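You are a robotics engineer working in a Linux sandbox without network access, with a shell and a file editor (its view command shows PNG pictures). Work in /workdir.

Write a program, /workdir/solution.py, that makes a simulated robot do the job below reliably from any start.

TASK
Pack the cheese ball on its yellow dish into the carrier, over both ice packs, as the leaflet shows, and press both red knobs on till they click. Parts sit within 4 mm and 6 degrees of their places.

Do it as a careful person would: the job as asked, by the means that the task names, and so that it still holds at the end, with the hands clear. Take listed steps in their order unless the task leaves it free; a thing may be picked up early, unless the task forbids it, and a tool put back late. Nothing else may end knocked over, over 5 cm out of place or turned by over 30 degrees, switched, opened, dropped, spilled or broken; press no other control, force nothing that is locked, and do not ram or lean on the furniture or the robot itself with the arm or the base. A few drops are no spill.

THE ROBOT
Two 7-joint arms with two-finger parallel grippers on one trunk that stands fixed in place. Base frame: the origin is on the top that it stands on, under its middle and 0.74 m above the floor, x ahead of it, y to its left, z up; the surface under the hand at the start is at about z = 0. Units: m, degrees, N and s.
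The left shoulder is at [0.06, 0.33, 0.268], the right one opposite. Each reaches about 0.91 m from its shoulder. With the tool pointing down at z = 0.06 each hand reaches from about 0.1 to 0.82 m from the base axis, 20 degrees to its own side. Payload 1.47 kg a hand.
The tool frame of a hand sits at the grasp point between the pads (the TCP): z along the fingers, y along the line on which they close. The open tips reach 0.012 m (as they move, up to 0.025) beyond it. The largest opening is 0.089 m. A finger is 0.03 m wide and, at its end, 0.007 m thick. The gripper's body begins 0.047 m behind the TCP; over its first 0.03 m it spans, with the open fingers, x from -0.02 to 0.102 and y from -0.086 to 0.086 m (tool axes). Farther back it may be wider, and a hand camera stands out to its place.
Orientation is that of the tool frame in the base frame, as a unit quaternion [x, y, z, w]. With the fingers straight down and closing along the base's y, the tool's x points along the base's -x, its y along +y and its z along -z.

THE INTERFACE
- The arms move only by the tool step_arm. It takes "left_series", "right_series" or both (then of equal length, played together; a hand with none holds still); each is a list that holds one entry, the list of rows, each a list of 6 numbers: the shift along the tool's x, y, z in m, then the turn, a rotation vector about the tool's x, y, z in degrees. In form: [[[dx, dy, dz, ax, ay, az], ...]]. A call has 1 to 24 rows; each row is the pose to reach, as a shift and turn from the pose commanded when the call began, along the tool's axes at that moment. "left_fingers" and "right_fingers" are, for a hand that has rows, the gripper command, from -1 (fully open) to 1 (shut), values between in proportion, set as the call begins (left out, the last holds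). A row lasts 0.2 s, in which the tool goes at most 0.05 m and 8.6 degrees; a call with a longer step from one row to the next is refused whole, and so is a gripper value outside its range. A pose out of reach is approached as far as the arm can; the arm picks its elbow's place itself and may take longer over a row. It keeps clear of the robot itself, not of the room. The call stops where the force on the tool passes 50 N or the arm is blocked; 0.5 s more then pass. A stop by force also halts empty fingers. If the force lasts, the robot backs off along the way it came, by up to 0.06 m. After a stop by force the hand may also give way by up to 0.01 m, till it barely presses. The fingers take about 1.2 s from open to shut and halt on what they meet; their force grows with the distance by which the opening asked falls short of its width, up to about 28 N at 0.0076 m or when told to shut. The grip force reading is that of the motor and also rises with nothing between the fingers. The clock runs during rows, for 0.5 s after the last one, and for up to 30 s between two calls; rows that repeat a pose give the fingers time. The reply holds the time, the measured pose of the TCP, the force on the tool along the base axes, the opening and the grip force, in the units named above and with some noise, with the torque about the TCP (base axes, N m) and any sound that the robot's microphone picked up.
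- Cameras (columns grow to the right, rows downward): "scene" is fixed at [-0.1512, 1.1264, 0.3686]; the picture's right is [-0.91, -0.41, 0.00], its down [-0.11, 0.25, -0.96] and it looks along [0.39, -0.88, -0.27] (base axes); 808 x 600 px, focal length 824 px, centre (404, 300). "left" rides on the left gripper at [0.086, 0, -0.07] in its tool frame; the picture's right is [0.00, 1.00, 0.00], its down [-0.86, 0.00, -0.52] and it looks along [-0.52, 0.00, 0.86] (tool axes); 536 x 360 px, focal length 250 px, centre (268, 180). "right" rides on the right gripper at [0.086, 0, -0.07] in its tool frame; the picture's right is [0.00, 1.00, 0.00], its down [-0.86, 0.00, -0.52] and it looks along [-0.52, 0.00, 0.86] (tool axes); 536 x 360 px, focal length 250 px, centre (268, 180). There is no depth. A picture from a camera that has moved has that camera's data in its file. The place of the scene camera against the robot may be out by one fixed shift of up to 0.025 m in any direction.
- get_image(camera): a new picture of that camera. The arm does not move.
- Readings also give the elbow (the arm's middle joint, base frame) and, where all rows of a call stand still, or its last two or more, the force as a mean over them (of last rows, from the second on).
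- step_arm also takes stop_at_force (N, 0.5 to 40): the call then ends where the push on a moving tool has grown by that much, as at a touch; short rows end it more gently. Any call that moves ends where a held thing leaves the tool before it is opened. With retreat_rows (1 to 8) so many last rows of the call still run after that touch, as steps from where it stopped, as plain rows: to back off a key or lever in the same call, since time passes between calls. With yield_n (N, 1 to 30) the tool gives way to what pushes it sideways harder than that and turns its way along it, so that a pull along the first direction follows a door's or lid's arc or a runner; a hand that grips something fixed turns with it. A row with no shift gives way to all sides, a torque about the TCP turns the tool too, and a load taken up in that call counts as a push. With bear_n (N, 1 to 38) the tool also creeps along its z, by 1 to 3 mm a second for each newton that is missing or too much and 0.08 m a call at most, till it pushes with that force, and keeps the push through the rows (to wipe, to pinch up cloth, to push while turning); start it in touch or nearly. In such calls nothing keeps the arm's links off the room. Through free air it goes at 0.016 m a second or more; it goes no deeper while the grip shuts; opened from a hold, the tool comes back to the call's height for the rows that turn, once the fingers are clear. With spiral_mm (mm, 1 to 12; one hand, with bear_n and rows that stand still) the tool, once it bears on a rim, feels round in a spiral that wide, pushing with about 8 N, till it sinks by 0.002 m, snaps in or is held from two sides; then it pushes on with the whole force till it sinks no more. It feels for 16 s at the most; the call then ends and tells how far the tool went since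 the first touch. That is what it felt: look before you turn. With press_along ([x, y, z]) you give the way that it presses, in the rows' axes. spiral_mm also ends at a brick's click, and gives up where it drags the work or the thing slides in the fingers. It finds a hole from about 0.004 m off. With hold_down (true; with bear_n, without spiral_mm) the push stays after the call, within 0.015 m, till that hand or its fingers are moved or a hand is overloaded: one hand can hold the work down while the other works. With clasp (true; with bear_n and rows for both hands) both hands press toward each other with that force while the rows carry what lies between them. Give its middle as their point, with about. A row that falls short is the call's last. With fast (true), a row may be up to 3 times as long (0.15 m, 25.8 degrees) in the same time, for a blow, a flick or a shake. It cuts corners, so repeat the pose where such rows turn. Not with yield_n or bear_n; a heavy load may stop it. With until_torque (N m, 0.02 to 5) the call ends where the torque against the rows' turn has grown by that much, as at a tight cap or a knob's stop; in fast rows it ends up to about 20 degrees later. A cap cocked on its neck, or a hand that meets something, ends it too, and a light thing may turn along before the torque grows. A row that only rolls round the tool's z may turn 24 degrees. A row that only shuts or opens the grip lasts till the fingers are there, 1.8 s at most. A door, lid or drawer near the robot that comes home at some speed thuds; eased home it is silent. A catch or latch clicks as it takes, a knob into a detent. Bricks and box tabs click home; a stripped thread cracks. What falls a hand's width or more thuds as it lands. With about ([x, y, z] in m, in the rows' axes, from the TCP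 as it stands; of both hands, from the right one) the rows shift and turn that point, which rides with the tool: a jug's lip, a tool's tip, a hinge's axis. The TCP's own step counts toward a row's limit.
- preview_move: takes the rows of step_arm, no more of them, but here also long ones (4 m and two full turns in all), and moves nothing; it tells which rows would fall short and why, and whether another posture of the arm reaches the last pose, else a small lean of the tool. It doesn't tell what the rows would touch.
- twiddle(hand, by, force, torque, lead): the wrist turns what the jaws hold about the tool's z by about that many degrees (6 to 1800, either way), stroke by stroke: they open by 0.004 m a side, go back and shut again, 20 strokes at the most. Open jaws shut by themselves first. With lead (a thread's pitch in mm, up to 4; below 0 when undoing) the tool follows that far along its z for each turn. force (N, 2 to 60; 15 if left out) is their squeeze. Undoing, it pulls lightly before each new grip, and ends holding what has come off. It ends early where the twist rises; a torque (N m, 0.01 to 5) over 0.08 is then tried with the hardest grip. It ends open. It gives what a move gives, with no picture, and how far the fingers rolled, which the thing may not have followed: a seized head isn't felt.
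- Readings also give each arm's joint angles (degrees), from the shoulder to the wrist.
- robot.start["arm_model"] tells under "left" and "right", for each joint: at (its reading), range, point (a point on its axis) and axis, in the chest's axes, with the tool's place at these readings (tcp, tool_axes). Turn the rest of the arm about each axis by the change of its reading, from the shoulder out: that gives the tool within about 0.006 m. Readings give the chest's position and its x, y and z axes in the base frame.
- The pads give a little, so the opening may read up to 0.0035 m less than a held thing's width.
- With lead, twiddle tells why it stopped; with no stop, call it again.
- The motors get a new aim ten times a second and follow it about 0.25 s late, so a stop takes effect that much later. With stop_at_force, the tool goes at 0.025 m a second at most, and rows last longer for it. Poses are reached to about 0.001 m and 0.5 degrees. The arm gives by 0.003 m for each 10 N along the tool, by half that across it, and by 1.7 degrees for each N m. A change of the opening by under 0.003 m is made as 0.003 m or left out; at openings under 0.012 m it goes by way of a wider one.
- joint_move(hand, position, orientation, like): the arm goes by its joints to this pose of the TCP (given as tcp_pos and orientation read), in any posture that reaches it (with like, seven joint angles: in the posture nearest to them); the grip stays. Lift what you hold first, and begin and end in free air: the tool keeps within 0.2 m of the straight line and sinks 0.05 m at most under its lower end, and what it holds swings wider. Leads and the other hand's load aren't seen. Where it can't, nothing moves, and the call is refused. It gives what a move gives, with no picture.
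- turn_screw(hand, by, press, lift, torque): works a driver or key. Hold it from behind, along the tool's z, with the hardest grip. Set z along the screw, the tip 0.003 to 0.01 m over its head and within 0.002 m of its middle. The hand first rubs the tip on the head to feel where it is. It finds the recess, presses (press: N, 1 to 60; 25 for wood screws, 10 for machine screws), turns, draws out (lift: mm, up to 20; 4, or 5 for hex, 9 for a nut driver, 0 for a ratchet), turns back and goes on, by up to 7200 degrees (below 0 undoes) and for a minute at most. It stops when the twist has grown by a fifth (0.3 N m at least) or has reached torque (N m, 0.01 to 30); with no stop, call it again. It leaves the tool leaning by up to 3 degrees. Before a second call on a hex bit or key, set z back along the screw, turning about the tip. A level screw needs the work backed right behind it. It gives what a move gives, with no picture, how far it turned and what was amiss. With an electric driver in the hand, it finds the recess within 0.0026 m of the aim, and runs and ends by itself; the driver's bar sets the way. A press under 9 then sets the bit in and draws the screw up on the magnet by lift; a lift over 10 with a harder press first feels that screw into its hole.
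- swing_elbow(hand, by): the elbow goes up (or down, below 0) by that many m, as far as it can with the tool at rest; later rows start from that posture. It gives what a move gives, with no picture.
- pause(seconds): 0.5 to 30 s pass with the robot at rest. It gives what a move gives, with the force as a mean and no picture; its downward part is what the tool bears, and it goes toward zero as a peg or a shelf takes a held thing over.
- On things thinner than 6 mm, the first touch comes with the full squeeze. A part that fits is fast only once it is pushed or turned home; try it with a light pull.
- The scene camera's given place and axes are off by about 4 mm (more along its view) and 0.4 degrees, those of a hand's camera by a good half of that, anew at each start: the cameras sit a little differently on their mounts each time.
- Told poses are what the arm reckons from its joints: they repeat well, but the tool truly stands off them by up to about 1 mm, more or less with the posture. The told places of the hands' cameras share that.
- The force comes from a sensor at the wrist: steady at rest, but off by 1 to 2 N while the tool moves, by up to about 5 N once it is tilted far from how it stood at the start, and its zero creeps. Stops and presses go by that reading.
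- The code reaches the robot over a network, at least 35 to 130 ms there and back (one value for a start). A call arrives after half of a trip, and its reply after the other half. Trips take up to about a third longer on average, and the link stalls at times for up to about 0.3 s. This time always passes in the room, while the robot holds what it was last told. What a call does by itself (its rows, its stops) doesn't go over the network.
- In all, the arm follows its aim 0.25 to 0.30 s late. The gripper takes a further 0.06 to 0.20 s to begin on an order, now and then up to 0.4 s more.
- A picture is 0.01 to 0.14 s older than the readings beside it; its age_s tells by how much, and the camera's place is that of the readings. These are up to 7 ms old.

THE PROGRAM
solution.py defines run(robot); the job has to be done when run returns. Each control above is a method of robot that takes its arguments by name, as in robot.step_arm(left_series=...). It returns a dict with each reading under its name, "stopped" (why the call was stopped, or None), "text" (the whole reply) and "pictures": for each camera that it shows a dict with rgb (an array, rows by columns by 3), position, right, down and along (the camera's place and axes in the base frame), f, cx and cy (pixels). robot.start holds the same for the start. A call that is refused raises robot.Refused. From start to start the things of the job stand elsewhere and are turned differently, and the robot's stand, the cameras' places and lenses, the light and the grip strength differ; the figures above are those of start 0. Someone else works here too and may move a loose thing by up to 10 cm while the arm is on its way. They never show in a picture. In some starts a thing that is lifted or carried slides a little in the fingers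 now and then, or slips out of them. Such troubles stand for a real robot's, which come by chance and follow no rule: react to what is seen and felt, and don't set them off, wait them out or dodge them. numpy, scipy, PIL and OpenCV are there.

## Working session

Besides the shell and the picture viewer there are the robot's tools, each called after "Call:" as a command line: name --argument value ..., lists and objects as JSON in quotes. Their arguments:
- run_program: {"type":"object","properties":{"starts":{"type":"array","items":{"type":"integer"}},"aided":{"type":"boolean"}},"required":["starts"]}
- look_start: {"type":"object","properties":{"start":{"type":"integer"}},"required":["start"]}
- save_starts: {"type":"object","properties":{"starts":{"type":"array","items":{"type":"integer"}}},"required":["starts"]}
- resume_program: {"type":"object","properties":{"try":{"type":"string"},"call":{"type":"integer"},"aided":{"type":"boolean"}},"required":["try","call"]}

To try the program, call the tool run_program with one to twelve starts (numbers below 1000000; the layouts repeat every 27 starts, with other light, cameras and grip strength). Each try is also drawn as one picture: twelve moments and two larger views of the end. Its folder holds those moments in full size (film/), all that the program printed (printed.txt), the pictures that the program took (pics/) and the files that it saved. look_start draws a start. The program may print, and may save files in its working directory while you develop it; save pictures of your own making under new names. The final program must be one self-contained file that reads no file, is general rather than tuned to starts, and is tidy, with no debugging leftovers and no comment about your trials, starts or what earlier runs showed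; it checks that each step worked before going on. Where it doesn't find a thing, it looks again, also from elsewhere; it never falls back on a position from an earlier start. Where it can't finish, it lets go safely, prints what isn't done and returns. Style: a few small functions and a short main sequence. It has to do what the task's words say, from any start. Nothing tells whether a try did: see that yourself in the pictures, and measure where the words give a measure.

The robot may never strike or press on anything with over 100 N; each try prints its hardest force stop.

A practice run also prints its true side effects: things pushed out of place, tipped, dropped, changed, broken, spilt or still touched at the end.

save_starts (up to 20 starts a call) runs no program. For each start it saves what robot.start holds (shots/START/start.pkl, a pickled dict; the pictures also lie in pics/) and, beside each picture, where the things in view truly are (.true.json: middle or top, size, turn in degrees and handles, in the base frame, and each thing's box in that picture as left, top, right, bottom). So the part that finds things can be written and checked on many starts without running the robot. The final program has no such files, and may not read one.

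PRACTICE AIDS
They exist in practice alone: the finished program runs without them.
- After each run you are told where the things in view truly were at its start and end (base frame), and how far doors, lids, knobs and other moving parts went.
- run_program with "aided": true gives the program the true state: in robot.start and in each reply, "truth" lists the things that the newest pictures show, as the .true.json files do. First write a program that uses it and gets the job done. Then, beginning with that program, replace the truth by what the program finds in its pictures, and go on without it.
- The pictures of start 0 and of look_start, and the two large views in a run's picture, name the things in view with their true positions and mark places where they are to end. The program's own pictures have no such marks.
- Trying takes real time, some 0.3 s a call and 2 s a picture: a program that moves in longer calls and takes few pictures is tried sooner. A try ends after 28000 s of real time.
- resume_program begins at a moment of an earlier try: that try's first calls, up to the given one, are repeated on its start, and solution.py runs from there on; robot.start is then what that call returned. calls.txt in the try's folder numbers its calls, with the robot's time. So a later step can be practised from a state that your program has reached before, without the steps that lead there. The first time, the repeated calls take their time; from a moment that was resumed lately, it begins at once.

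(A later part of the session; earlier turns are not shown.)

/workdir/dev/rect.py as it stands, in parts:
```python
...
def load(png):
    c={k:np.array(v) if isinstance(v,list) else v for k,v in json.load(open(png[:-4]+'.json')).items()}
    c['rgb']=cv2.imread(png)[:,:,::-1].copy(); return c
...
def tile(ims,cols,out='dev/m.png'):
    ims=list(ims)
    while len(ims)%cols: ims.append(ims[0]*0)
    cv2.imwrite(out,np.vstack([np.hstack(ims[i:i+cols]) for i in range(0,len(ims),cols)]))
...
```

```bash
cd /workdir && grep -v ' join ' runs/006_start0/log.txt | cut -c1-230 | head -150
```

```text
4 get_image left shot 0
7 get_image right shot 1
===== pack right 0.98 lean -0.0 [-0.02    0.      0.0291] [ 64.  63.  24.  57. -24.  64.  85.] [ 50.  23.   5. 123.  -3.  35.  75.]
12 get_image right shot 2
     ice pack [0.206 0.345 0.011] -179.0 0 [0.0, 0.022]
     ice pack [0.132 0.533 0.011] 29.0 0 [0.0, 0.022]
13 21.4 step r [0.226, 0.3454, 0.0899] F [-0.1, -0.1, 0.2] M [0.02, -0.02, 0.01] w 0.0749 0.0 {'right_fingers': -0.685} 
14 22.5 step r [0.2259, 0.3455, 0.0692] F [-0.1, -0.2, -0.1] M [0.03, -0.02, 0.01] w 0.0749 0.0  
15 23.4 step r [0.2263, 0.3453, 0.0691] F [-0.2, -0.1, -0.1] M [0.01, -0.03, 0.0] w 0.0749 0.1  
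16 25.0 step r [0.2263, 0.3452, 0.0682] F [-0.2, -0.4, 0.0] M [0.07, -0.03, 0.01] w 0.0749 0.0  
17 get_image right shot 3
18 27.2 step r [0.226, 0.3452, 0.0289] F [-0.2, -0.5, 0.2] M [0.08, -0.04, 0.01] w 0.0749 0.1 {'stop_at_force': 10} 
19 28.8 step r [0.2261, 0.3454, 0.029] F [-0.1, -1.4, 1.9] M [0.04, 0.18, 0.08] w 0.053 26.9 {'right_fingers': 1.0} 
20 30.0 step r [0.226, 0.3454, 0.029] F [-0.1, -0.2, 0.4] M [0.14, -0.17, 0.05] w 0.053 27.3  
21 get_image right shot 4
     ice pack [0.206 0.345 0.011] -179.0 0 [0.0, 0.022]
     ice pack [0.132 0.533 0.011] 29.0 0 [0.0, 0.022]
22 32.2 step r [0.2262, 0.3463, 0.0878] F [-0.1, 1.1, -7.5] M [0.24, -0.6, -0.11] w 0.0526 27.4  
23 33.4 step r [0.2263, 0.3462, 0.0876] F [0.9, 1.8, -6.3] M [0.25, -0.53, -0.17] w 0.0526 27.5  
24 get_image right shot 5
     ice pack [0.208 0.346 0.059] -179.0 28 [0.014, 0.104]
     ice pack [0.132 0.533 0.011] 29.0 0 [0.0, 0.022]
28 38.5 step r [0.3457, 0.0735, 0.0924] F [-0.3, -0.5, -1.6] M [0.07, -0.07, 0.01] w 0.0526 27.5  
29 39.2 step r [0.3456, 0.0736, 0.0933] F [-0.2, -0.7, -2.0] M [0.1, -0.06, 0.0] w 0.0526 27.0  
30 40.0 step r [0.3453, 0.0744, 0.0936] F [0.0, -0.6, -1.7] M [0.09, -0.03, 0.01] w 0.0526 27.2  
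31 get_image right shot 6
     carrier base [0.339 0.118 0.031] 162.0 0 [0.0, 0.061]
     ice pack [0.329 0.08  0.062] 161.0 35 [0.01, 0.115]
     ice pack [0.132 0.533 0.011] 29.0 0 [0.0, 0.022]
32 41.1 step r [0.3476, 0.0746, 0.0722] F [0.5, -1.4, 6.5] M [-0.05, 0.51, 0.14] w 0.0526 27.9  
33 41.9 step r [0.3461, 0.0744, 0.069] F [1.5, -1.0, 6.5] M [0.14, 0.5, 0.04] w 0.0526 27.3  
34 42.6 step r [0.3462, 0.0742, 0.068] F [2.0, -0.6, 6.2] M [0.17, 0.48, 0.01] w 0.0526 27.4  
35 get_image right shot 7
     ice pack [0.328 0.08  0.042] 162.0 21 [0.005, 0.078]
     ice pack [0.132 0.533 0.011] 29.0 0 [0.0, 0.022]
goal [0.3266 0.08   0.004 ] 162.0 tcp [0.3457 0.0738 0.0331]
36 44.8 step r [0.3446, 0.0733, 0.0572] F [-0.5, -0.1, 0.5] M [0.16, 0.13, 0.02] w 0.0526 28.0 {'stop_at_force': 6} ["stopped in row 8 (right hand): the force on the tool changed by as much as was asked; the commanded pose now lie
37 46.0 step r [0.3443, 0.072, 0.0573] F [0.4, 0.1, 0.6] M [0.16, 0.12, -0.03] w 0.0526 27.5  
38 get_image right shot 8
     ice pack [0.325 0.078 0.033] 162.0 14 [0.005, 0.062]
     ice pack [0.132 0.533 0.011] 29.0 0 [0.0, 0.022]
39 47.4 step r [0.344, 0.0725, 0.057] F [-0.1, 0.0, 0.1] M [0.03, -0.04, 0.02] w 0.0632 0.0 {'right_fingers': -0.416} 
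40 49.2 step r [0.3443, 0.0723, 0.1168] F [0.0, -0.4, -0.3] M [0.07, 0.0, 0.01] w 0.0636 0.2  
41 get_image right shot 9
     carrier base [0.338 0.118 0.031] 162.0 0 [0.0, 0.061]
     ice pack [0.325 0.081 0.016] 162.0 0 [0.005, 0.027]
     ice pack [0.132 0.533 0.011] 29.0 0 [0.0, 0.022]
===== pack left 1.48 lean -10.0 [-0.0038  0.      0.0305] [-49. -18. -20. 172. -22.  35. -20.] [ 21.   5.   8. 146.   2.  38.  10.]
49 get_image left shot 10
     ice pack [0.325 0.081 0.016] 162.0 0 [0.005, 0.027]
     ice pack [0.132 0.533 0.011] 29.0 0 [0.0, 0.022]
50 63.7 step l [0.1353, 0.5346, 0.091] F [-0.1, -0.1, -0.4] M [0.0, -0.01, 0.01] w 0.0749 0.0 {'left_fingers': -0.685} 
51 64.7 step l [0.1353, 0.535, 0.0704] F [-0.2, -0.3, -0.4] M [0.05, -0.02, 0.0] w 0.0749 0.0  
52 65.4 step l [0.1358, 0.5352, 0.0699] F [0.0, -0.3, -0.2] M [0.05, 0.0, 0.01] w 0.0749 0.0  
53 66.2 step l [0.1349, 0.5346, 0.0711] F [-0.3, -0.1, -0.3] M [0.01, -0.03, 0.01] w 0.0749 0.1  
54 get_image left shot 11
55 68.7 step l [0.1352, 0.5348, 0.03] F [-0.4, -0.1, -0.3] M [0.0, -0.06, 0.01] w 0.0749 0.0 {'stop_at_force': 10} 
56 70.4 step l [0.1353, 0.5346, 0.03] F [0.1, -0.6, 0.9] M [-0.06, 0.15, 0.07] w 0.053 27.8 {'left_fingers': 1.0} 
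57 71.6 step l [0.1353, 0.5346, 0.03] F [-0.5, -0.2, 1.3] M [0.1, -0.07, 0.07] w 0.053 27.7  
58 get_image left shot 12
     ice pack [0.325 0.081 0.016] 162.0 0 [0.005, 0.027]
     ice pack [0.132 0.533 0.011] 29.0 0 [0.0, 0.022]
59 73.8 step l [0.1357, 0.5351, 0.0908] F [-0.1, -0.3, -2.1] M [0.04, -0.02, -0.01] w 0.053 27.8  
60 75.0 step l [0.1357, 0.5351, 0.0907] F [-0.2, -0.2, -2.0] M [0.03, -0.02, 0.0] w 0.053 27.3  
61 get_image left shot 13
     ice pack [0.325 0.081 0.016] 162.0 0 [0.005, 0.027]
     ice pack [0.132 0.533 0.072] 29.0 0 [0.061, 0.083]
66 82.8 step l [0.3554, 0.1543, 0.0947] F [0.2, 0.1, -1.9] M [-0.01, 0.03, 0.01] w 0.053 27.4  
67 83.5 step l [0.355, 0.1551, 0.0954] F [-0.3, 0.0, -1.9] M [0.01, -0.03, 0.01] w 0.053 27.4  
68 84.3 step l [0.3548, 0.155, 0.0942] F [0.0, -0.1, -1.8] M [0.01, 0.0, 0.01] w 0.053 26.9  
69 get_image left shot 14
     carrier base [0.338 0.118 0.031] 162.0 0 [0.0, 0.061]
     ice pack [0.325 0.081 0.016] 162.0 0 [0.005, 0.027]
     ice pack [0.351 0.156 0.075] -18.0 0 [0.064, 0.086]
70 85.4 step l [0.3548, 0.1546, 0.0689] F [-0.2, 0.0, -1.9] M [0.01, -0.03, 0.01] w 0.053 27.4  
71 86.1 step l [0.3549, 0.1549, 0.0691] F [-0.1, -0.2, -1.8] M [0.02, -0.01, 0.0] w 0.053 26.9  
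72 86.9 step l [0.355, 0.1552, 0.0703] F [-0.3, 0.0, -1.9] M [0.0, -0.03, 0.01] w 0.053 27.2  
73 get_image left shot 15
     ice pack [0.325 0.081 0.016] 162.0 0 [0.005, 0.027]
     ice pack [0.351 0.156 0.051] -18.0 0 [0.04, 0.063]
goal [0.3514 0.156  0.004 ] 162.0 tcp [0.355  0.1549 0.0345]
74 91.6 step l [0.3556, 0.1548, 0.0354] F [-0.1, -0.2, -2.0] M [0.04, -0.01, 0.01] w 0.053 27.4 {'stop_at_force': 6} ["stopped in row 20 (left hand): the force on the tool changed by as much as was asked; the commanded pose now li
75 92.7 step l [0.3556, 0.1548, 0.0352] F [-0.3, -0.2, -1.9] M [0.04, -0.05, 0.01] w 0.053 26.9  
76 get_image left shot 16
     ice pack [0.325 0.081 0.016] 162.0 0 [0.005, 0.027]
     ice pack [0.352 0.156 0.016] -18.0 0 [0.005, 0.027]
77 94.2 step l [0.3556, 0.1544, 0.0352] F [-0.7, -2.0, -0.4] M [0.01, -0.02, 0.0] w 0.062 0.1 {'left_fingers': -0.416} 
78 96.1 step l [0.3552, 0.1545, 0.095] F [-0.3, -0.2, -0.3] M [0.04, -0.02, 0.0] w 0.0624 0.1  
79 get_image left shot 17
     carrier base [0.34  0.122 0.031] 162.0 0 [0.0, 0.061]
     ice pack [0.327 0.085 0.016] 163.0 0 [0.005, 0.027]
     ice pack [0.353 0.16  0.016] -17.0 0 [0.005, 0.027]
===== shelf right 0.11 lean -0.0 [-0.087   0.      0.0346] [  21.    8.   -5.  145.    2.   27. -115.] [ 44.  28.   6. 108.  -4.  44.  70.]
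87 get_image right shot 18
     carrier shelf [ 0.495 -0.294  0.018] 129.0 0 [0.0, 0.036]
88 110.2 step r [0.44, -0.2262, 0.0946] F [-0.1, -0.6, 0.3] M [0.09, -0.02, 0.01] w 0.0343 0.1 {'right_fingers': 0.213} 
89 111.2 step r [0.4404, -0.2259, 0.075] F [-0.5, -0.6, -0.2] M [0.1, -0.08, 0.02] w 0.0343 0.0  
90 111.9 step r [0.4409, -0.2274, 0.075] F [-0.3, -0.6, -0.2] M [0.09, -0.04, 0.01] w 0.0343 0.1  
91 112.7 step r [0.4393, -0.2261, 0.0734] F [-0.4, -0.8, -0.1] M [0.12, -0.06, 0.01] w 0.0343 0.1  
92 get_image right shot 19
93 114.9 step r [0.4408, -0.226, 0.0347] F [-0.1, -0.4, 0.1] M [0.07, -0.03, 0.01] w 0.0343 0.1 {'stop_at_force': 10} 
94 116.7 step r [0.4407, -0.226, 0.0346] F [-0.2, -0.4, -0.1] M [0.12, -0.04, 0.03] w 0.0059 27.8 {'right_fingers': 1.0} 
95 117.9 step r [0.4407, -0.226, 0.0346] F [-0.3, -0.8, 0.1] M [0.13, -0.01, -0.01] w 0.0059 27.0  
96 get_image right shot 20
     carrier shelf [ 0.495 -0.294  0.018] 128.0 0 [0.0, 0.036]
97 120.1 step r [0.4401, -0.2263, 0.095] F [-0.2, -0.6, -1.3] M [0.18, 0.04, 0.01] w 0.0059 27.8  
98 121.3 step r [0.4402, -0.2263, 0.0948] F [0.0, -0.7, -1.4] M [0.19, 0.07, 0.01] w 0.0059 27.7  
99 get_image right shot 21
     carrier shelf [ 0.495 -0.294  0.078] 129.0 0 [0.06, 0.096]
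104 129.6 step r [0.4221, 0.0921, 0.1248] F [-0.6, -0.6, -1.6] M [0.06, -0.2, 0.01] w 0.0059 27.4  
105 130.4 step r [0.4218, 0.0907, 0.1254] F [-0.3, -0.8, -1.5] M [0.09, -0.15, 0.01] w 0.0059 27.1  
106 131.2 step r [0.4213, 0.0915, 0.124] F [-0.4, -0.5, -1.7] M [0.05, -0.17, 0.01] w 0.0059 26.9  
107 get_image right shot 22
     carrier base [0.34  0.122 0.031] 162.0 0 [0.0, 0.061]
     carrier shelf [0.339 0.118 0.108] -18.0 0 [0.089, 0.126]
108 132.2 step r [0.4219, 0.0905, 0.0996] F [-0.8, -0.5, -1.1] M [0.03, -0.22, 0.01] w 0.0059 27.2  
109 133.0 step r [0.4223, 0.0918, 0.099] F [-0.3, -0.4, -1.3] M [0.0, -0.17, 0.0] w 0.0059 28.2  
110 133.8 step r [0.4214, 0.0909, 0.1004] F [-0.6, -0.5, -1.5] M [0.04, -0.19, 0.01] w 0.0059 26.8  
111 get_image right shot 23
     carrier shelf [0.339 0.117 0.084] -18.0 0 [0.065, 0.102]
goal [0.339 0.118 0.03 ] 162.0 tcp [0.4217 0.0911 0.0646]
112 137.6 step r [0.4221, 0.0905, 0.0754] F [-0.6, -0.4, 0.0] M [-0.04, -0.07, 0.0] w 0.0059 27.6 {'stop_at_force': 6} ["stopped in row 16 (right hand): the force on the tool changed by as much as was asked; the commanded pose now
113 138.8 step r [0.4222, 0.0906, 0.0753] F [-0.7, -0.6, 0.2] M [-0.07, -0.14, -0.01] w 0.0059 27.7  
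114 get_image right shot 24
     carrier shelf [0.339 0.117 0.059] -18.0 1 [0.039, 0.078]
115 140.2 step r [0.4221, 0.0905, 0.0753] F [-0.4, -0.7, -0.4] M [0.1, -0.06, 0.01] w 0.025 0.0 {'right_fingers': 0.438} 
116 142.2 step r [0.4215, 0.0906, 0.1356] F [-0.6, -0.6, -0.1] M [0.08, -0.09, 0.0] w 0.025 0.1  
117 get_image right shot 25
     carrier base [0.34  0.122 0.031] 162.0 0 [0.0, 0.061]
     carrier shelf [0.339 0.117 0.054] -18.0 5 [0.03, 0.078]
===== dish left 1.0 lean -20.0 [-0.0744  0.      0.0506] [ 64.  46.  17.  80. -23.  75. -20.] [ 15.  18.  18. 118.  -1.  64.  15.]
125 get_image left shot 26
     cheese ball dish [ 0.263 -0.138  0.047] -107.0 0 [0.0, 0.095]
126 157.2 step l [0.2407, -0.209, 0.1102] F [-0.3, -0.1, -0.3] M [0.04, -0.04, 0.0] w 0.0343 0.1 {'left_fingers': 0.213} 
127 158.2 step l [0.2416, -0.2088, 0.0907] F [-0.3, -0.1, -0.2] M [0.01, -0.03, 0.01] w 0.0343 0.1  
128 158.9 step l [0.2421, -0.21, 0.091] F [-0.4, -0.2, -0.1] M [0.04, -0.04, -0.01] w 0.0343 0.1  
129 159.7 step l [0.2401, -0.2088, 0.0907] F [-0.3, -0.1, -0.3] M [0.03, -0.03, 0.0] w 0.0343 0.1  
130 get_image left shot 27
131 162.2 step l [0.2414, -0.2091, 0.0494] F [-0.3, -0.1, -0.1] M [0.03, -0.03, -0.01] w 0.0343 0.1 {'stop_at_force': 10} 
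132 163.9 step l [0.2414, -0.2091, 0.0506] F [-0.1, 0.0, 0.1] M [-0.03, -0.02, 0.0] w 0.0059 28.1 {'left_fingers': 1.0} 
133 165.1 step l [0.2414, -0.2091, 0.0506] F [-0.2, -0.1, 0.1] M [0.01, -0.05, 0.01] w 0.0059 27.2  
134 get_image left shot 28
     cheese ball dish [ 0.263 -0.138  0.047] -107.0 0 [0.0, 0.095]
135 167.3 step l [0.2411, -0.2098, 0.1104] F [-0.1, -0.1, -5.0] M [-0.3, 0.1, 0.01] w 0.0059 27.9  
136 168.5 step l [0.2413, -0.2097, 0.11] F [-0.3, 0.1, -4.8] M [-0.35, 0.07, -0.01] w 0.0059 27.8  
137 get_image left shot 29
     cheese ball dish [ 0.263 -0.139  0.107] -107.0 0 [0.059, 0.155]
141 173.4 step l [0.4099, 0.0952, 0.1447] F [-0.3, 0.3, -4.8] M [-0.14, -0.34, 0.05] w 0.0059 28.0  
142 174.2 step l [0.4094, 0.0945, 0.1443] F [-0.2, 0.6, -4.9] M [-0.18, -0.33, 0.04] w 0.0059 27.8  
143 174.9 step l [0.4103, 0.0951, 0.1452] F [-0.4, 0.1, -4.5] M [-0.13, -0.38, 0.03] w 0.0059 28.2  
```

View /workdir/runs/006_start0/film.png

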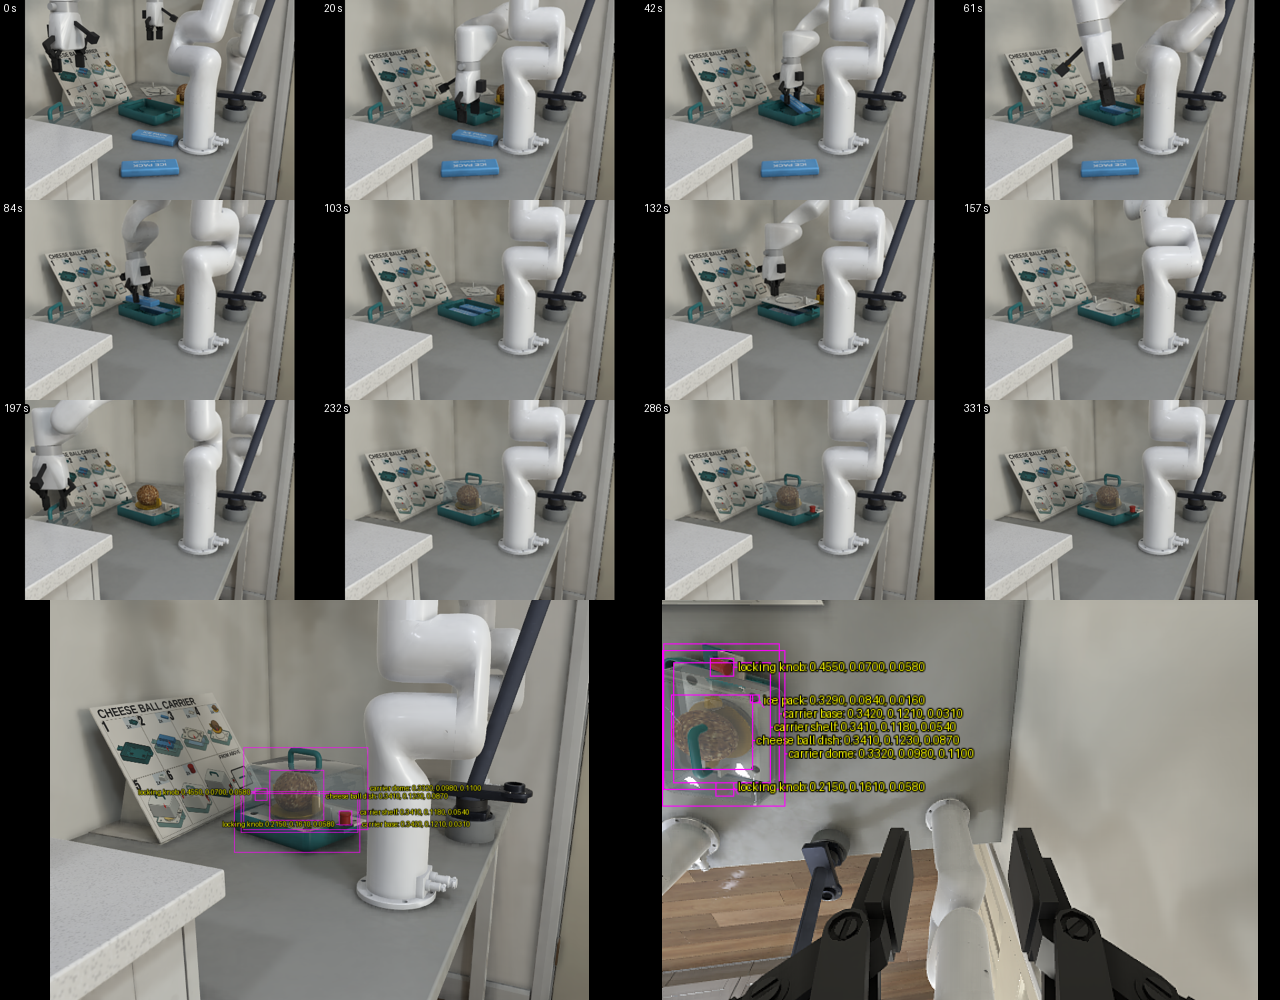

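```bash
cd /workdir && grep -v ' join ' runs/006_start0/log.txt | cut -c1-330 | tail -n +151 | grep -v 'ice pack' | sed 's/the force on the tool changed by as much as was asked; the commanded pose now lies/TOUCH/' | cut -c1-260; cat > dev/sh.py <<'E'
import sys,pickle,cv2,numpy as np
from rect import tile
S=pickle.load(open(sys.argv[1]+'/shots.pkl','rb')); ims=[]
for i in map(int,sys.argv[3:]):
    im=S[i]['pic']['rgb'][:,:,::-1].copy(); cv2.putText(im,str(i),(5,20),0,.6,(0,0,255),2); ims.append(im)
tile(ims,int(sys.argv[2]))
E
python dev/sh.py runs/006_start0 3 3 4 5 16 22 24
```

```text
144 get_image left shot 30
     carrier base [0.34  0.122 0.031] 162.0 0 [0.0, 0.061]
     cheese ball dish [0.34  0.118 0.142] -18.0 0 [0.094, 0.189]
145 176.0 step l [0.4096, 0.0947, 0.1198] F [-0.3, 0.5, -4.6] M [-0.17, -0.36, 0.04] w 0.0059 28.2  
146 176.7 step l [0.4096, 0.0952, 0.1193] F [-0.4, 0.4, -4.8] M [-0.16, -0.36, 0.05] w 0.0059 27.0  
147 177.5 step l [0.4093, 0.0951, 0.1199] F [-0.3, 0.4, -4.8] M [-0.16, -0.36, 0.04] w 0.0059 28.1  
148 get_image left shot 31
     cheese ball dish [0.339 0.118 0.116] -18.0 0 [0.068, 0.164]
goal [0.339 0.118 0.034] 162.0 tcp [0.4098 0.095  0.0846]
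149 181.0 step l [0.4095, 0.0952, 0.096] F [-0.2, 0.2, -4.9] M [-0.15, -0.33, 0.04] w 0.0059 27.6 {'stop_at_force': 6} ["stopped in row 14 (left hand): TOUCH on the row's line, as far along as the tool got"]
150 182.1 step l [0.4095, 0.0951, 0.0961] F [-0.5, 0.4, -4.9] M [-0.17, -0.36, 0.04] w 0.0059 27.6  
151 get_image left shot 32
     cheese ball dish [0.339 0.118 0.093] -18.0 0 [0.045, 0.141]
152 183.6 step l [0.4099, 0.0949, 0.0964] F [-0.2, 0.4, -0.4] M [-0.05, 0.01, 0.04] w 0.0261 0.2 {'left_fingers': 0.416} 
153 185.4 step l [0.4092, 0.0951, 0.1564] F [-0.4, 0.3, -0.4] M [-0.05, -0.02, 0.03] w 0.0261 0.0  
154 get_image left shot 33
     carrier base [0.342 0.121 0.031] 162.0 0 [0.0, 0.061]
     cheese ball dish [0.341 0.121 0.087] -23.0 5 [0.035, 0.139]
===== dome left 0.1 lean -0.0 [-0.      0.      0.1409] [-48.   3.  26. 129.  -2.  48.  90.] [ 24. -20.  12. 145.   5.  55.  15.]
158 get_image left shot 34
     carrier dome [0.48  0.496 0.068] -70.0 0 [0.0, 0.137]
159 191.4 step l [0.4801, 0.4959, 0.2607] F [-0.2, 0.3, -0.2] M [-0.05, -0.04, 0.0] w 0.0449 0.0 {'left_fingers': -0.011} 
160 193.2 step l [0.48, 0.4962, 0.1816] F [-0.2, 0.4, -0.2] M [-0.06, -0.04, 0.0] w 0.0449 0.1  
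161 194.0 step l [0.4796, 0.4959, 0.1812] F [-0.2, 0.4, -0.2] M [-0.07, -0.04, -0.01] w 0.0449 0.1  
162 194.7 step l [0.4805, 0.4963, 0.1802] F [-0.5, 0.2, -0.5] M [-0.03, -0.08, -0.01] w 0.0449 0.0  
163 get_image left shot 35
164 197.0 step l [0.4803, 0.496, 0.1404] F [-0.1, 0.2, -0.2] M [-0.04, -0.02, 0.0] w 0.0449 0.0 {'stop_at_force': 10} 
165 198.8 step l [0.4802, 0.496, 0.1405] F [-0.7, -0.2, -0.4] M [0.03, -0.01, 0.03] w 0.0129 28.1 {'left_fingers': 1.0} 
166 199.9 step l [0.4802, 0.496, 0.1405] F [-0.1, 0.1, -0.4] M [0.14, 0.02, 0.01] w 0.0129 28.0  
167 get_image left shot 36
     carrier dome [0.481 0.496 0.068] -70.0 0 [0.0, 0.137]
168 203.8 step l [0.479, 0.4958, 0.2611] F [-0.4, 0.2, -3.2] M [-0.03, -0.06, -0.01] w 0.0129 27.8  
169 205.0 step l [0.4791, 0.4959, 0.2608] F [-0.4, 0.2, -3.2] M [-0.04, -0.06, -0.01] w 0.0129 27.7  
170 get_image left shot 37
     carrier dome [0.48  0.496 0.189] -70.0 0 [0.12, 0.258]
174 209.8 step l [0.3397, 0.1185, 0.3015] F [-0.2, 0.0, -3.1] M [0.0, -0.04, 0.01] w 0.0129 27.7  
175 210.6 step l [0.3383, 0.1178, 0.3018] F [-0.5, 0.1, -3.0] M [0.0, -0.07, 0.01] w 0.0129 27.8  
176 211.4 step l [0.3394, 0.1183, 0.3009] F [-0.3, 0.2, -3.6] M [-0.03, -0.05, -0.01] w 0.0129 27.8  
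177 get_image left shot 38
     carrier base [0.342 0.121 0.031] 162.0 0 [0.0, 0.061]
     carrier dome [0.34  0.118 0.229] 162.0 0 [0.16, 0.298]
178 213.2 step l [0.339, 0.1173, 0.2166] F [-0.3, 0.1, -3.0] M [-0.01, -0.04, 0.0] w 0.0129 27.8  
179 214.0 step l [0.3387, 0.1181, 0.2168] F [-0.3, 0.4, -2.3] M [0.0, -0.04, 0.0] w 0.0129 28.4  
180 214.9 step l [0.339, 0.1176, 0.2164] F [-0.3, 0.1, -3.3] M [0.0, -0.06, 0.0] w 0.0129 27.7  
181 get_image left shot 39
     carrier dome [0.339 0.118 0.144] 162.0 0 [0.075, 0.213]
goal [0.339  0.118  0.0405] 162.0 tcp [0.339  0.118  0.1814]
182 217.6 step l [0.3393, 0.1176, 0.2019] F [-0.3, 0.0, -2.3] M [0.02, -0.09, 0.01] w 0.0129 28.2 {'stop_at_force': 6} ["stopped in row 10 (left hand): TOUCH on the row's line, as far along as the tool got"]
183 218.8 step l [0.3394, 0.1176, 0.2019] F [-0.4, 0.0, -2.5] M [0.01, -0.09, 0.0] w 0.0129 28.2  
184 get_image left shot 40
     carrier dome [0.339 0.118 0.13 ] 162.0 0 [0.061, 0.199]
185 220.2 step l [0.3391, 0.1184, 0.2018] F [-0.3, -0.2, -0.3] M [-0.01, -0.06, -0.01] w 0.032 0.1 {'left_fingers': 0.281} 
186 222.0 step l [0.3393, 0.1182, 0.2615] F [-0.4, -0.1, -0.3] M [0.01, -0.07, -0.01] w 0.032 0.1  
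187 get_image left shot 41
     carrier base [0.342 0.121 0.031] 162.0 0 [0.0, 0.061]
     carrier dome [0.333 0.089 0.113] 162.0 3 [0.04, 0.186]
===== knob right 0.79 lean -10.0 [-0.0043  0.      0.0333] [ 12.  17.  20. 134.   8.  28.  95.] [ 76.  20.   0. 117. -15.  44. -75.]
195 get_image right shot 42
     locking knob [ 0.43  -0.063  0.011] -111.0 0 [0.0, 0.022]
196 239.7 step r [0.4313, -0.0671, 0.0836] F [0.0, -1.0, 0.0] M [0.14, 0.0, 0.01] w 0.0499 0.0 {'right_fingers': -0.124} 
197 240.4 step r [0.4318, -0.0667, 0.0728] F [-0.3, -0.7, -0.1] M [0.11, -0.04, 0.01] w 0.0499 0.1  
198 241.2 step r [0.4311, -0.0684, 0.0736] F [-0.5, -0.7, 0.0] M [0.11, -0.07, 0.0] w 0.0499 0.2  
199 242.0 step r [0.4316, -0.0666, 0.0725] F [-0.9, -0.8, 0.1] M [0.11, -0.14, -0.01] w 0.0499 0.1  
200 get_image right shot 43
201 244.2 step r [0.4313, -0.0666, 0.034] F [-0.1, -0.7, -0.1] M [0.11, -0.02, 0.01] w 0.0499 0.1 {'stop_at_force': 10} 
202 245.8 step r [0.4313, -0.0665, 0.0339] F [-0.2, -0.4, -0.1] M [0.06, -0.04, 0.01] w 0.0238 27.4 {'right_fingers': 1.0} 
203 247.0 step r [0.4313, -0.0665, 0.0339] F [-0.1, -0.7, 0.0] M [0.1, -0.02, 0.01] w 0.0238 28.1  
204 get_image right shot 44
     locking knob [ 0.43  -0.064  0.011] -111.0 0 [0.0, 0.022]
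205 249.0 step r [0.4312, -0.067, 0.0834] F [-0.3, -1.0, -0.2] M [0.15, -0.04, 0.0] w 0.0238 28.2  
206 250.2 step r [0.4311, -0.067, 0.083] F [-0.3, -0.9, -0.3] M [0.14, -0.04, 0.0] w 0.0238 27.8  
207 get_image right shot 45
     locking knob [ 0.43  -0.064  0.06 ] -111.0 0 [0.049, 0.071]
212 258.3 step r [0.2089, 0.1606, 0.1285] F [-0.3, -0.9, -0.3] M [0.13, -0.05, 0.04] w 0.0238 27.4  
213 259.1 step r [0.2079, 0.1601, 0.1274] F [-0.2, -0.9, -0.7] M [0.13, -0.04, 0.04] w 0.0238 27.4  
214 259.9 step r [0.2089, 0.1604, 0.128] F [-0.3, -0.9, -0.7] M [0.12, -0.05, 0.04] w 0.0238 27.8  
215 get_image right shot 46
     carrier base [0.342 0.121 0.031] 162.0 0 [0.0, 0.061]
     locking knob [0.212 0.159 0.105] 122.0 1 [0.094, 0.116]
216 260.9 step r [0.2084, 0.161, 0.1128] F [-0.1, -0.6, 0.2] M [0.08, -0.01, 0.03] w 0.0238 28.0  
217 261.7 step r [0.2085, 0.1597, 0.1128] F [-0.4, -0.9, -0.1] M [0.14, -0.06, 0.04] w 0.0238 27.4  
218 262.5 step r [0.2082, 0.1609, 0.113] F [-0.2, -1.0, -0.3] M [0.14, -0.03, 0.04] w 0.0238 27.3  
219 get_image right shot 47
     locking knob [0.211 0.16  0.09 ] 122.0 1 [0.079, 0.101]
goal [0.2125 0.1591 0.0445] -18.000000000000014 tcp [0.2084 0.1604 0.0778]
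220 265.6 step r [0.2082, 0.161, 0.0947] F [-0.2, -1.3, 0.6] M [0.17, -0.02, 0.05] w 0.0238 27.7 {'stop_at_force': 6} ["stopped in row 12 (right hand): TOUCH on the row's line, as far along as the tool got"]
221 266.8 step r [0.2086, 0.1597, 0.0947] F [-0.2, -1.1, 0.1] M [0.14, -0.03, 0.04] w 0.0238 28.0  
222 get_image right shot 48
     locking knob [0.212 0.159 0.072] 122.0 1 [0.061, 0.083]
223 269.0 step r [0.2105, 0.1607, 0.0821] F [-1.5, 0.0, 6.9] M [0.06, 0.01, 0.04] w 0.0238 27.9 {'bear_n': 10} 
224 get_image right shot 49
     locking knob [0.214 0.16  0.06 ] 122.0 3 [0.048, 0.071]
225 271.2 step r [0.2108, 0.1615, 0.0804] F [-5.6, -7.2, 20.8] M [-0.14, 0.03, 0.02] w 0.0238 27.6 {'bear_n': 20} ['heard: snap']
226 get_image right shot 50
     locking knob [0.214 0.16  0.058] 122.0 0 [0.047, 0.069]
227 273.4 step r [0.2116, 0.1629, 0.0804] F [-6.1, -8.8, 29.8] M [-0.12, -0.02, -0.02] w 0.0238 27.8 {'bear_n': 30} 
228 get_image right shot 51
     locking knob [0.215 0.162 0.058] 122.0 0 [0.047, 0.069]
229 275.7 step r [0.2116, 0.1622, 0.0801] F [-0.1, -0.7, -0.1] M [0.1, -0.02, 0.04] w 0.0441 0.1 {'right_fingers': 0.011} 
230 277.5 step r [0.2135, 0.1591, 0.1236] F [0.0, -1.0, -0.4] M [0.14, -0.01, 0.04] w 0.0441 0.0  
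231 get_image right shot 52
     carrier base [0.342 0.121 0.031] 163.0 0 [0.0, 0.061]
     locking knob [0.215 0.161 0.058] 122.0 0 [0.047, 0.069]
===== knob left 0.76 lean -10.0 [-0.0043  0.      0.0333] [ 65.  60.  19.  62.  -8.  58. 105.] [ 20.  21.  12. 115.  -3.  54.  15.]
239 get_image left shot 53
     locking knob [0.215 0.161 0.058] 122.0 0 [0.047, 0.069]
     locking knob [ 0.19  -0.357  0.011] 46.0 0 [0.0, 0.022]
240 292.0 step l [0.1936, -0.3556, 0.0832] F [-0.5, 0.1, -0.8] M [-0.03, -0.07, 0.0] w 0.0499 0.1 {'left_fingers': -0.124} 
241 292.8 step l [0.1943, -0.3546, 0.0737] F [-0.5, -0.1, -0.5] M [-0.01, -0.07, 0.01] w 0.0499 0.1  
242 293.6 step l [0.1935, -0.3548, 0.0732] F [-0.5, -0.3, -0.8] M [0.03, -0.06, 0.0] w 0.0499 0.2  
243 294.4 step l [0.1935, -0.3554, 0.0726] F [-0.5, -0.2, -1.0] M [0.04, -0.05, -0.01] w 0.0499 0.0  
244 get_image left shot 54
245 296.6 step l [0.1949, -0.3552, 0.0336] F [-0.5, 0.0, -0.5] M [-0.01, -0.07, 0.01] w 0.0499 0.0 {'stop_at_force': 10} 
246 298.2 step l [0.1949, -0.3552, 0.0336] F [-0.5, -0.1, -0.5] M [0.0, -0.07, 0.01] w 0.0238 28.4 {'left_fingers': 1.0} 
247 299.3 step l [0.1949, -0.3552, 0.0336] F [-0.3, 0.0, -0.6] M [-0.01, -0.03, 0.01] w 0.0238 28.4  
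248 get_image left shot 55
     locking knob [0.215 0.161 0.058] 122.0 0 [0.047, 0.069]
     locking knob [ 0.19  -0.358  0.011] 46.0 0 [0.0, 0.022]
249 301.4 step l [0.1937, -0.3548, 0.0836] F [-0.2, -0.3, -0.8] M [0.04, -0.03, 0.0] w 0.0238 27.5  
250 302.6 step l [0.1937, -0.355, 0.0833] F [-0.6, -0.1, -0.8] M [0.0, -0.08, 0.02] w 0.0238 27.7  
251 get_image left shot 56
     locking knob [0.215 0.161 0.058] 122.0 0 [0.047, 0.069]
     locking knob [ 0.189 -0.357  0.06 ] 46.0 0 [0.049, 0.071]
255 308.2 step l [0.4703, 0.0758, 0.1283] F [-0.4, -0.1, -0.7] M [0.03, -0.04, 0.0] w 0.0238 27.5  
256 308.9 step l [0.469, 0.0753, 0.1281] F [-0.4, -0.2, -0.4] M [0.04, -0.05, 0.0] w 0.0238 27.6  
257 309.7 step l [0.4692, 0.0759, 0.1271] F [-0.5, -0.1, -0.6] M [0.01, -0.07, 0.01] w 0.0238 27.5  
258 get_image left shot 57
     carrier base [0.342 0.121 0.031] 163.0 0 [0.0, 0.061]
     locking knob [0.215 0.161 0.058] 122.0 0 [0.047, 0.069]
     locking knob [0.465 0.077 0.104] 2.0 0 [0.093, 0.115]
259 310.5 step l [0.4702, 0.0752, 0.1129] F [-0.3, -0.2, -0.3] M [0.02, -0.06, 0.0] w 0.0238 27.6  
260 311.3 step l [0.4694, 0.0764, 0.1131] F [-0.5, -0.3, -0.6] M [0.05, -0.06, 0.0] w 0.0238 27.6  
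261 312.1 step l [0.4701, 0.0753, 0.1127] F [-0.5, 0.0, -0.7] M [-0.01, -0.07, 0.01] w 0.0238 27.8  
262 get_image left shot 58
     locking knob [0.215 0.161 0.058] 122.0 0 [0.047, 0.069]
     locking knob [0.465 0.076 0.09 ] 2.0 0 [0.079, 0.101]
goal [0.4655 0.0769 0.0445] 162.0 tcp [0.4696 0.0756 0.0778]
263 315.2 step l [0.4697, 0.075, 0.0949] F [-0.7, -0.2, 0.0] M [0.04, -0.03, 0.01] w 0.0238 28.2 {'stop_at_force': 6} ["stopped in row 12 (left hand): TOUCH on the row's line, as far along as the tool got"]
264 316.3 step l [0.4698, 0.0749, 0.0949] F [-0.5, -0.1, -0.4] M [0.04, -0.05, 0.01] w 0.0238 28.0  
265 get_image left shot 59
     locking knob [0.215 0.161 0.058] 122.0 0 [0.047, 0.069]
     locking knob [0.465 0.076 0.072] 2.0 0 [0.061, 0.083]
266 318.6 step l [0.4699, 0.0747, 0.0949] F [-3.0, 1.8, 10.7] M [0.15, 0.04, 0.02] w 0.0238 27.6 {'bear_n': 10} 
267 get_image left shot 60
     locking knob [0.215 0.161 0.058] 122.0 0 [0.047, 0.069]
     locking knob [0.466 0.076 0.072] 2.0 0 [0.061, 0.083]
268 320.8 step l [0.4698, 0.0716, 0.092] F [-4.8, -0.8, 21.3] M [0.16, 0.11, 0.05] w 0.0242 27.7 {'bear_n': 20} 
269 get_image left shot 61
     locking knob [0.215 0.161 0.058] 122.0 0 [0.047, 0.069]
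     locking knob [0.465 0.074 0.071] 4.0 9 [0.058, 0.084]
270 323.1 step l [0.4704, 0.0711, 0.0911] F [-6.8, 1.1, 31.1] M [0.32, 0.15, 0.07] w 0.0238 27.7 {'bear_n': 30} 
271 get_image left shot 62
     locking knob [0.215 0.161 0.058] 122.0 0 [0.047, 0.069]
     locking knob [0.466 0.073 0.071] 4.0 11 [0.057, 0.085]
272 325.1 step l [0.4706, 0.0709, 0.091] F [-0.4, 0.1, -0.3] M [-0.02, -0.05, 0.0] w 0.0437 0.1 {'left_fingers': 0.011} 
273 326.9 step l [0.466, 0.0761, 0.133] F [-0.4, 0.1, -0.6] M [-0.02, -0.05, 0.0] w 0.0437 0.1  
274 get_image left shot 63
     carrier base [0.342 0.121 0.031] 163.0 0 [0.0, 0.061]
     locking knob [0.215 0.161 0.058] 122.0 0 [0.047, 0.069]
     locking knob [0.455 0.07  0.058] -7.0 82 [0.041, 0.075]
```

View /workdir/dev/m.png

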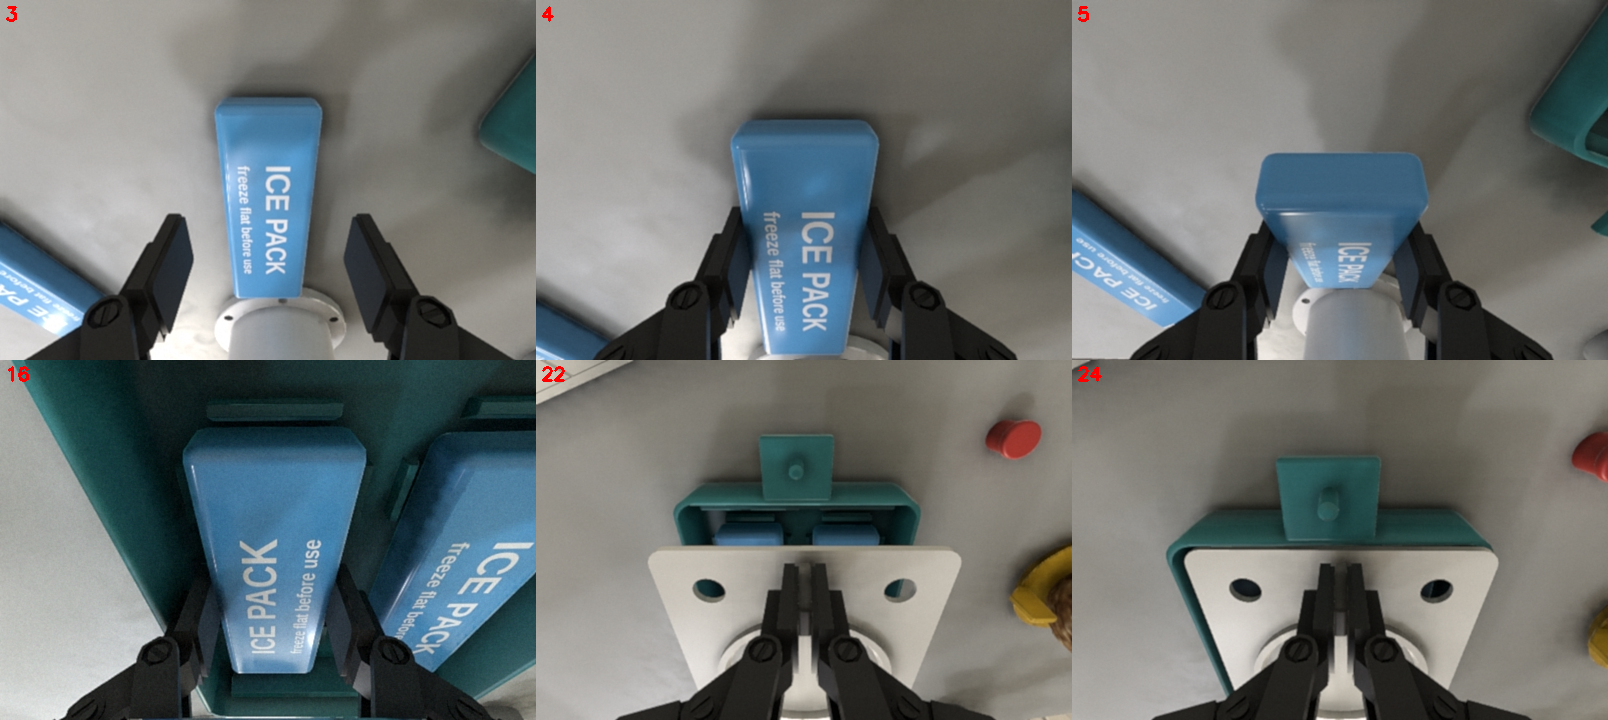

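```bash
cd /workdir && python dev/sh.py runs/006_start0 3 26 30 32 34 35 37 38 40 46
```

```text
(no output)
```

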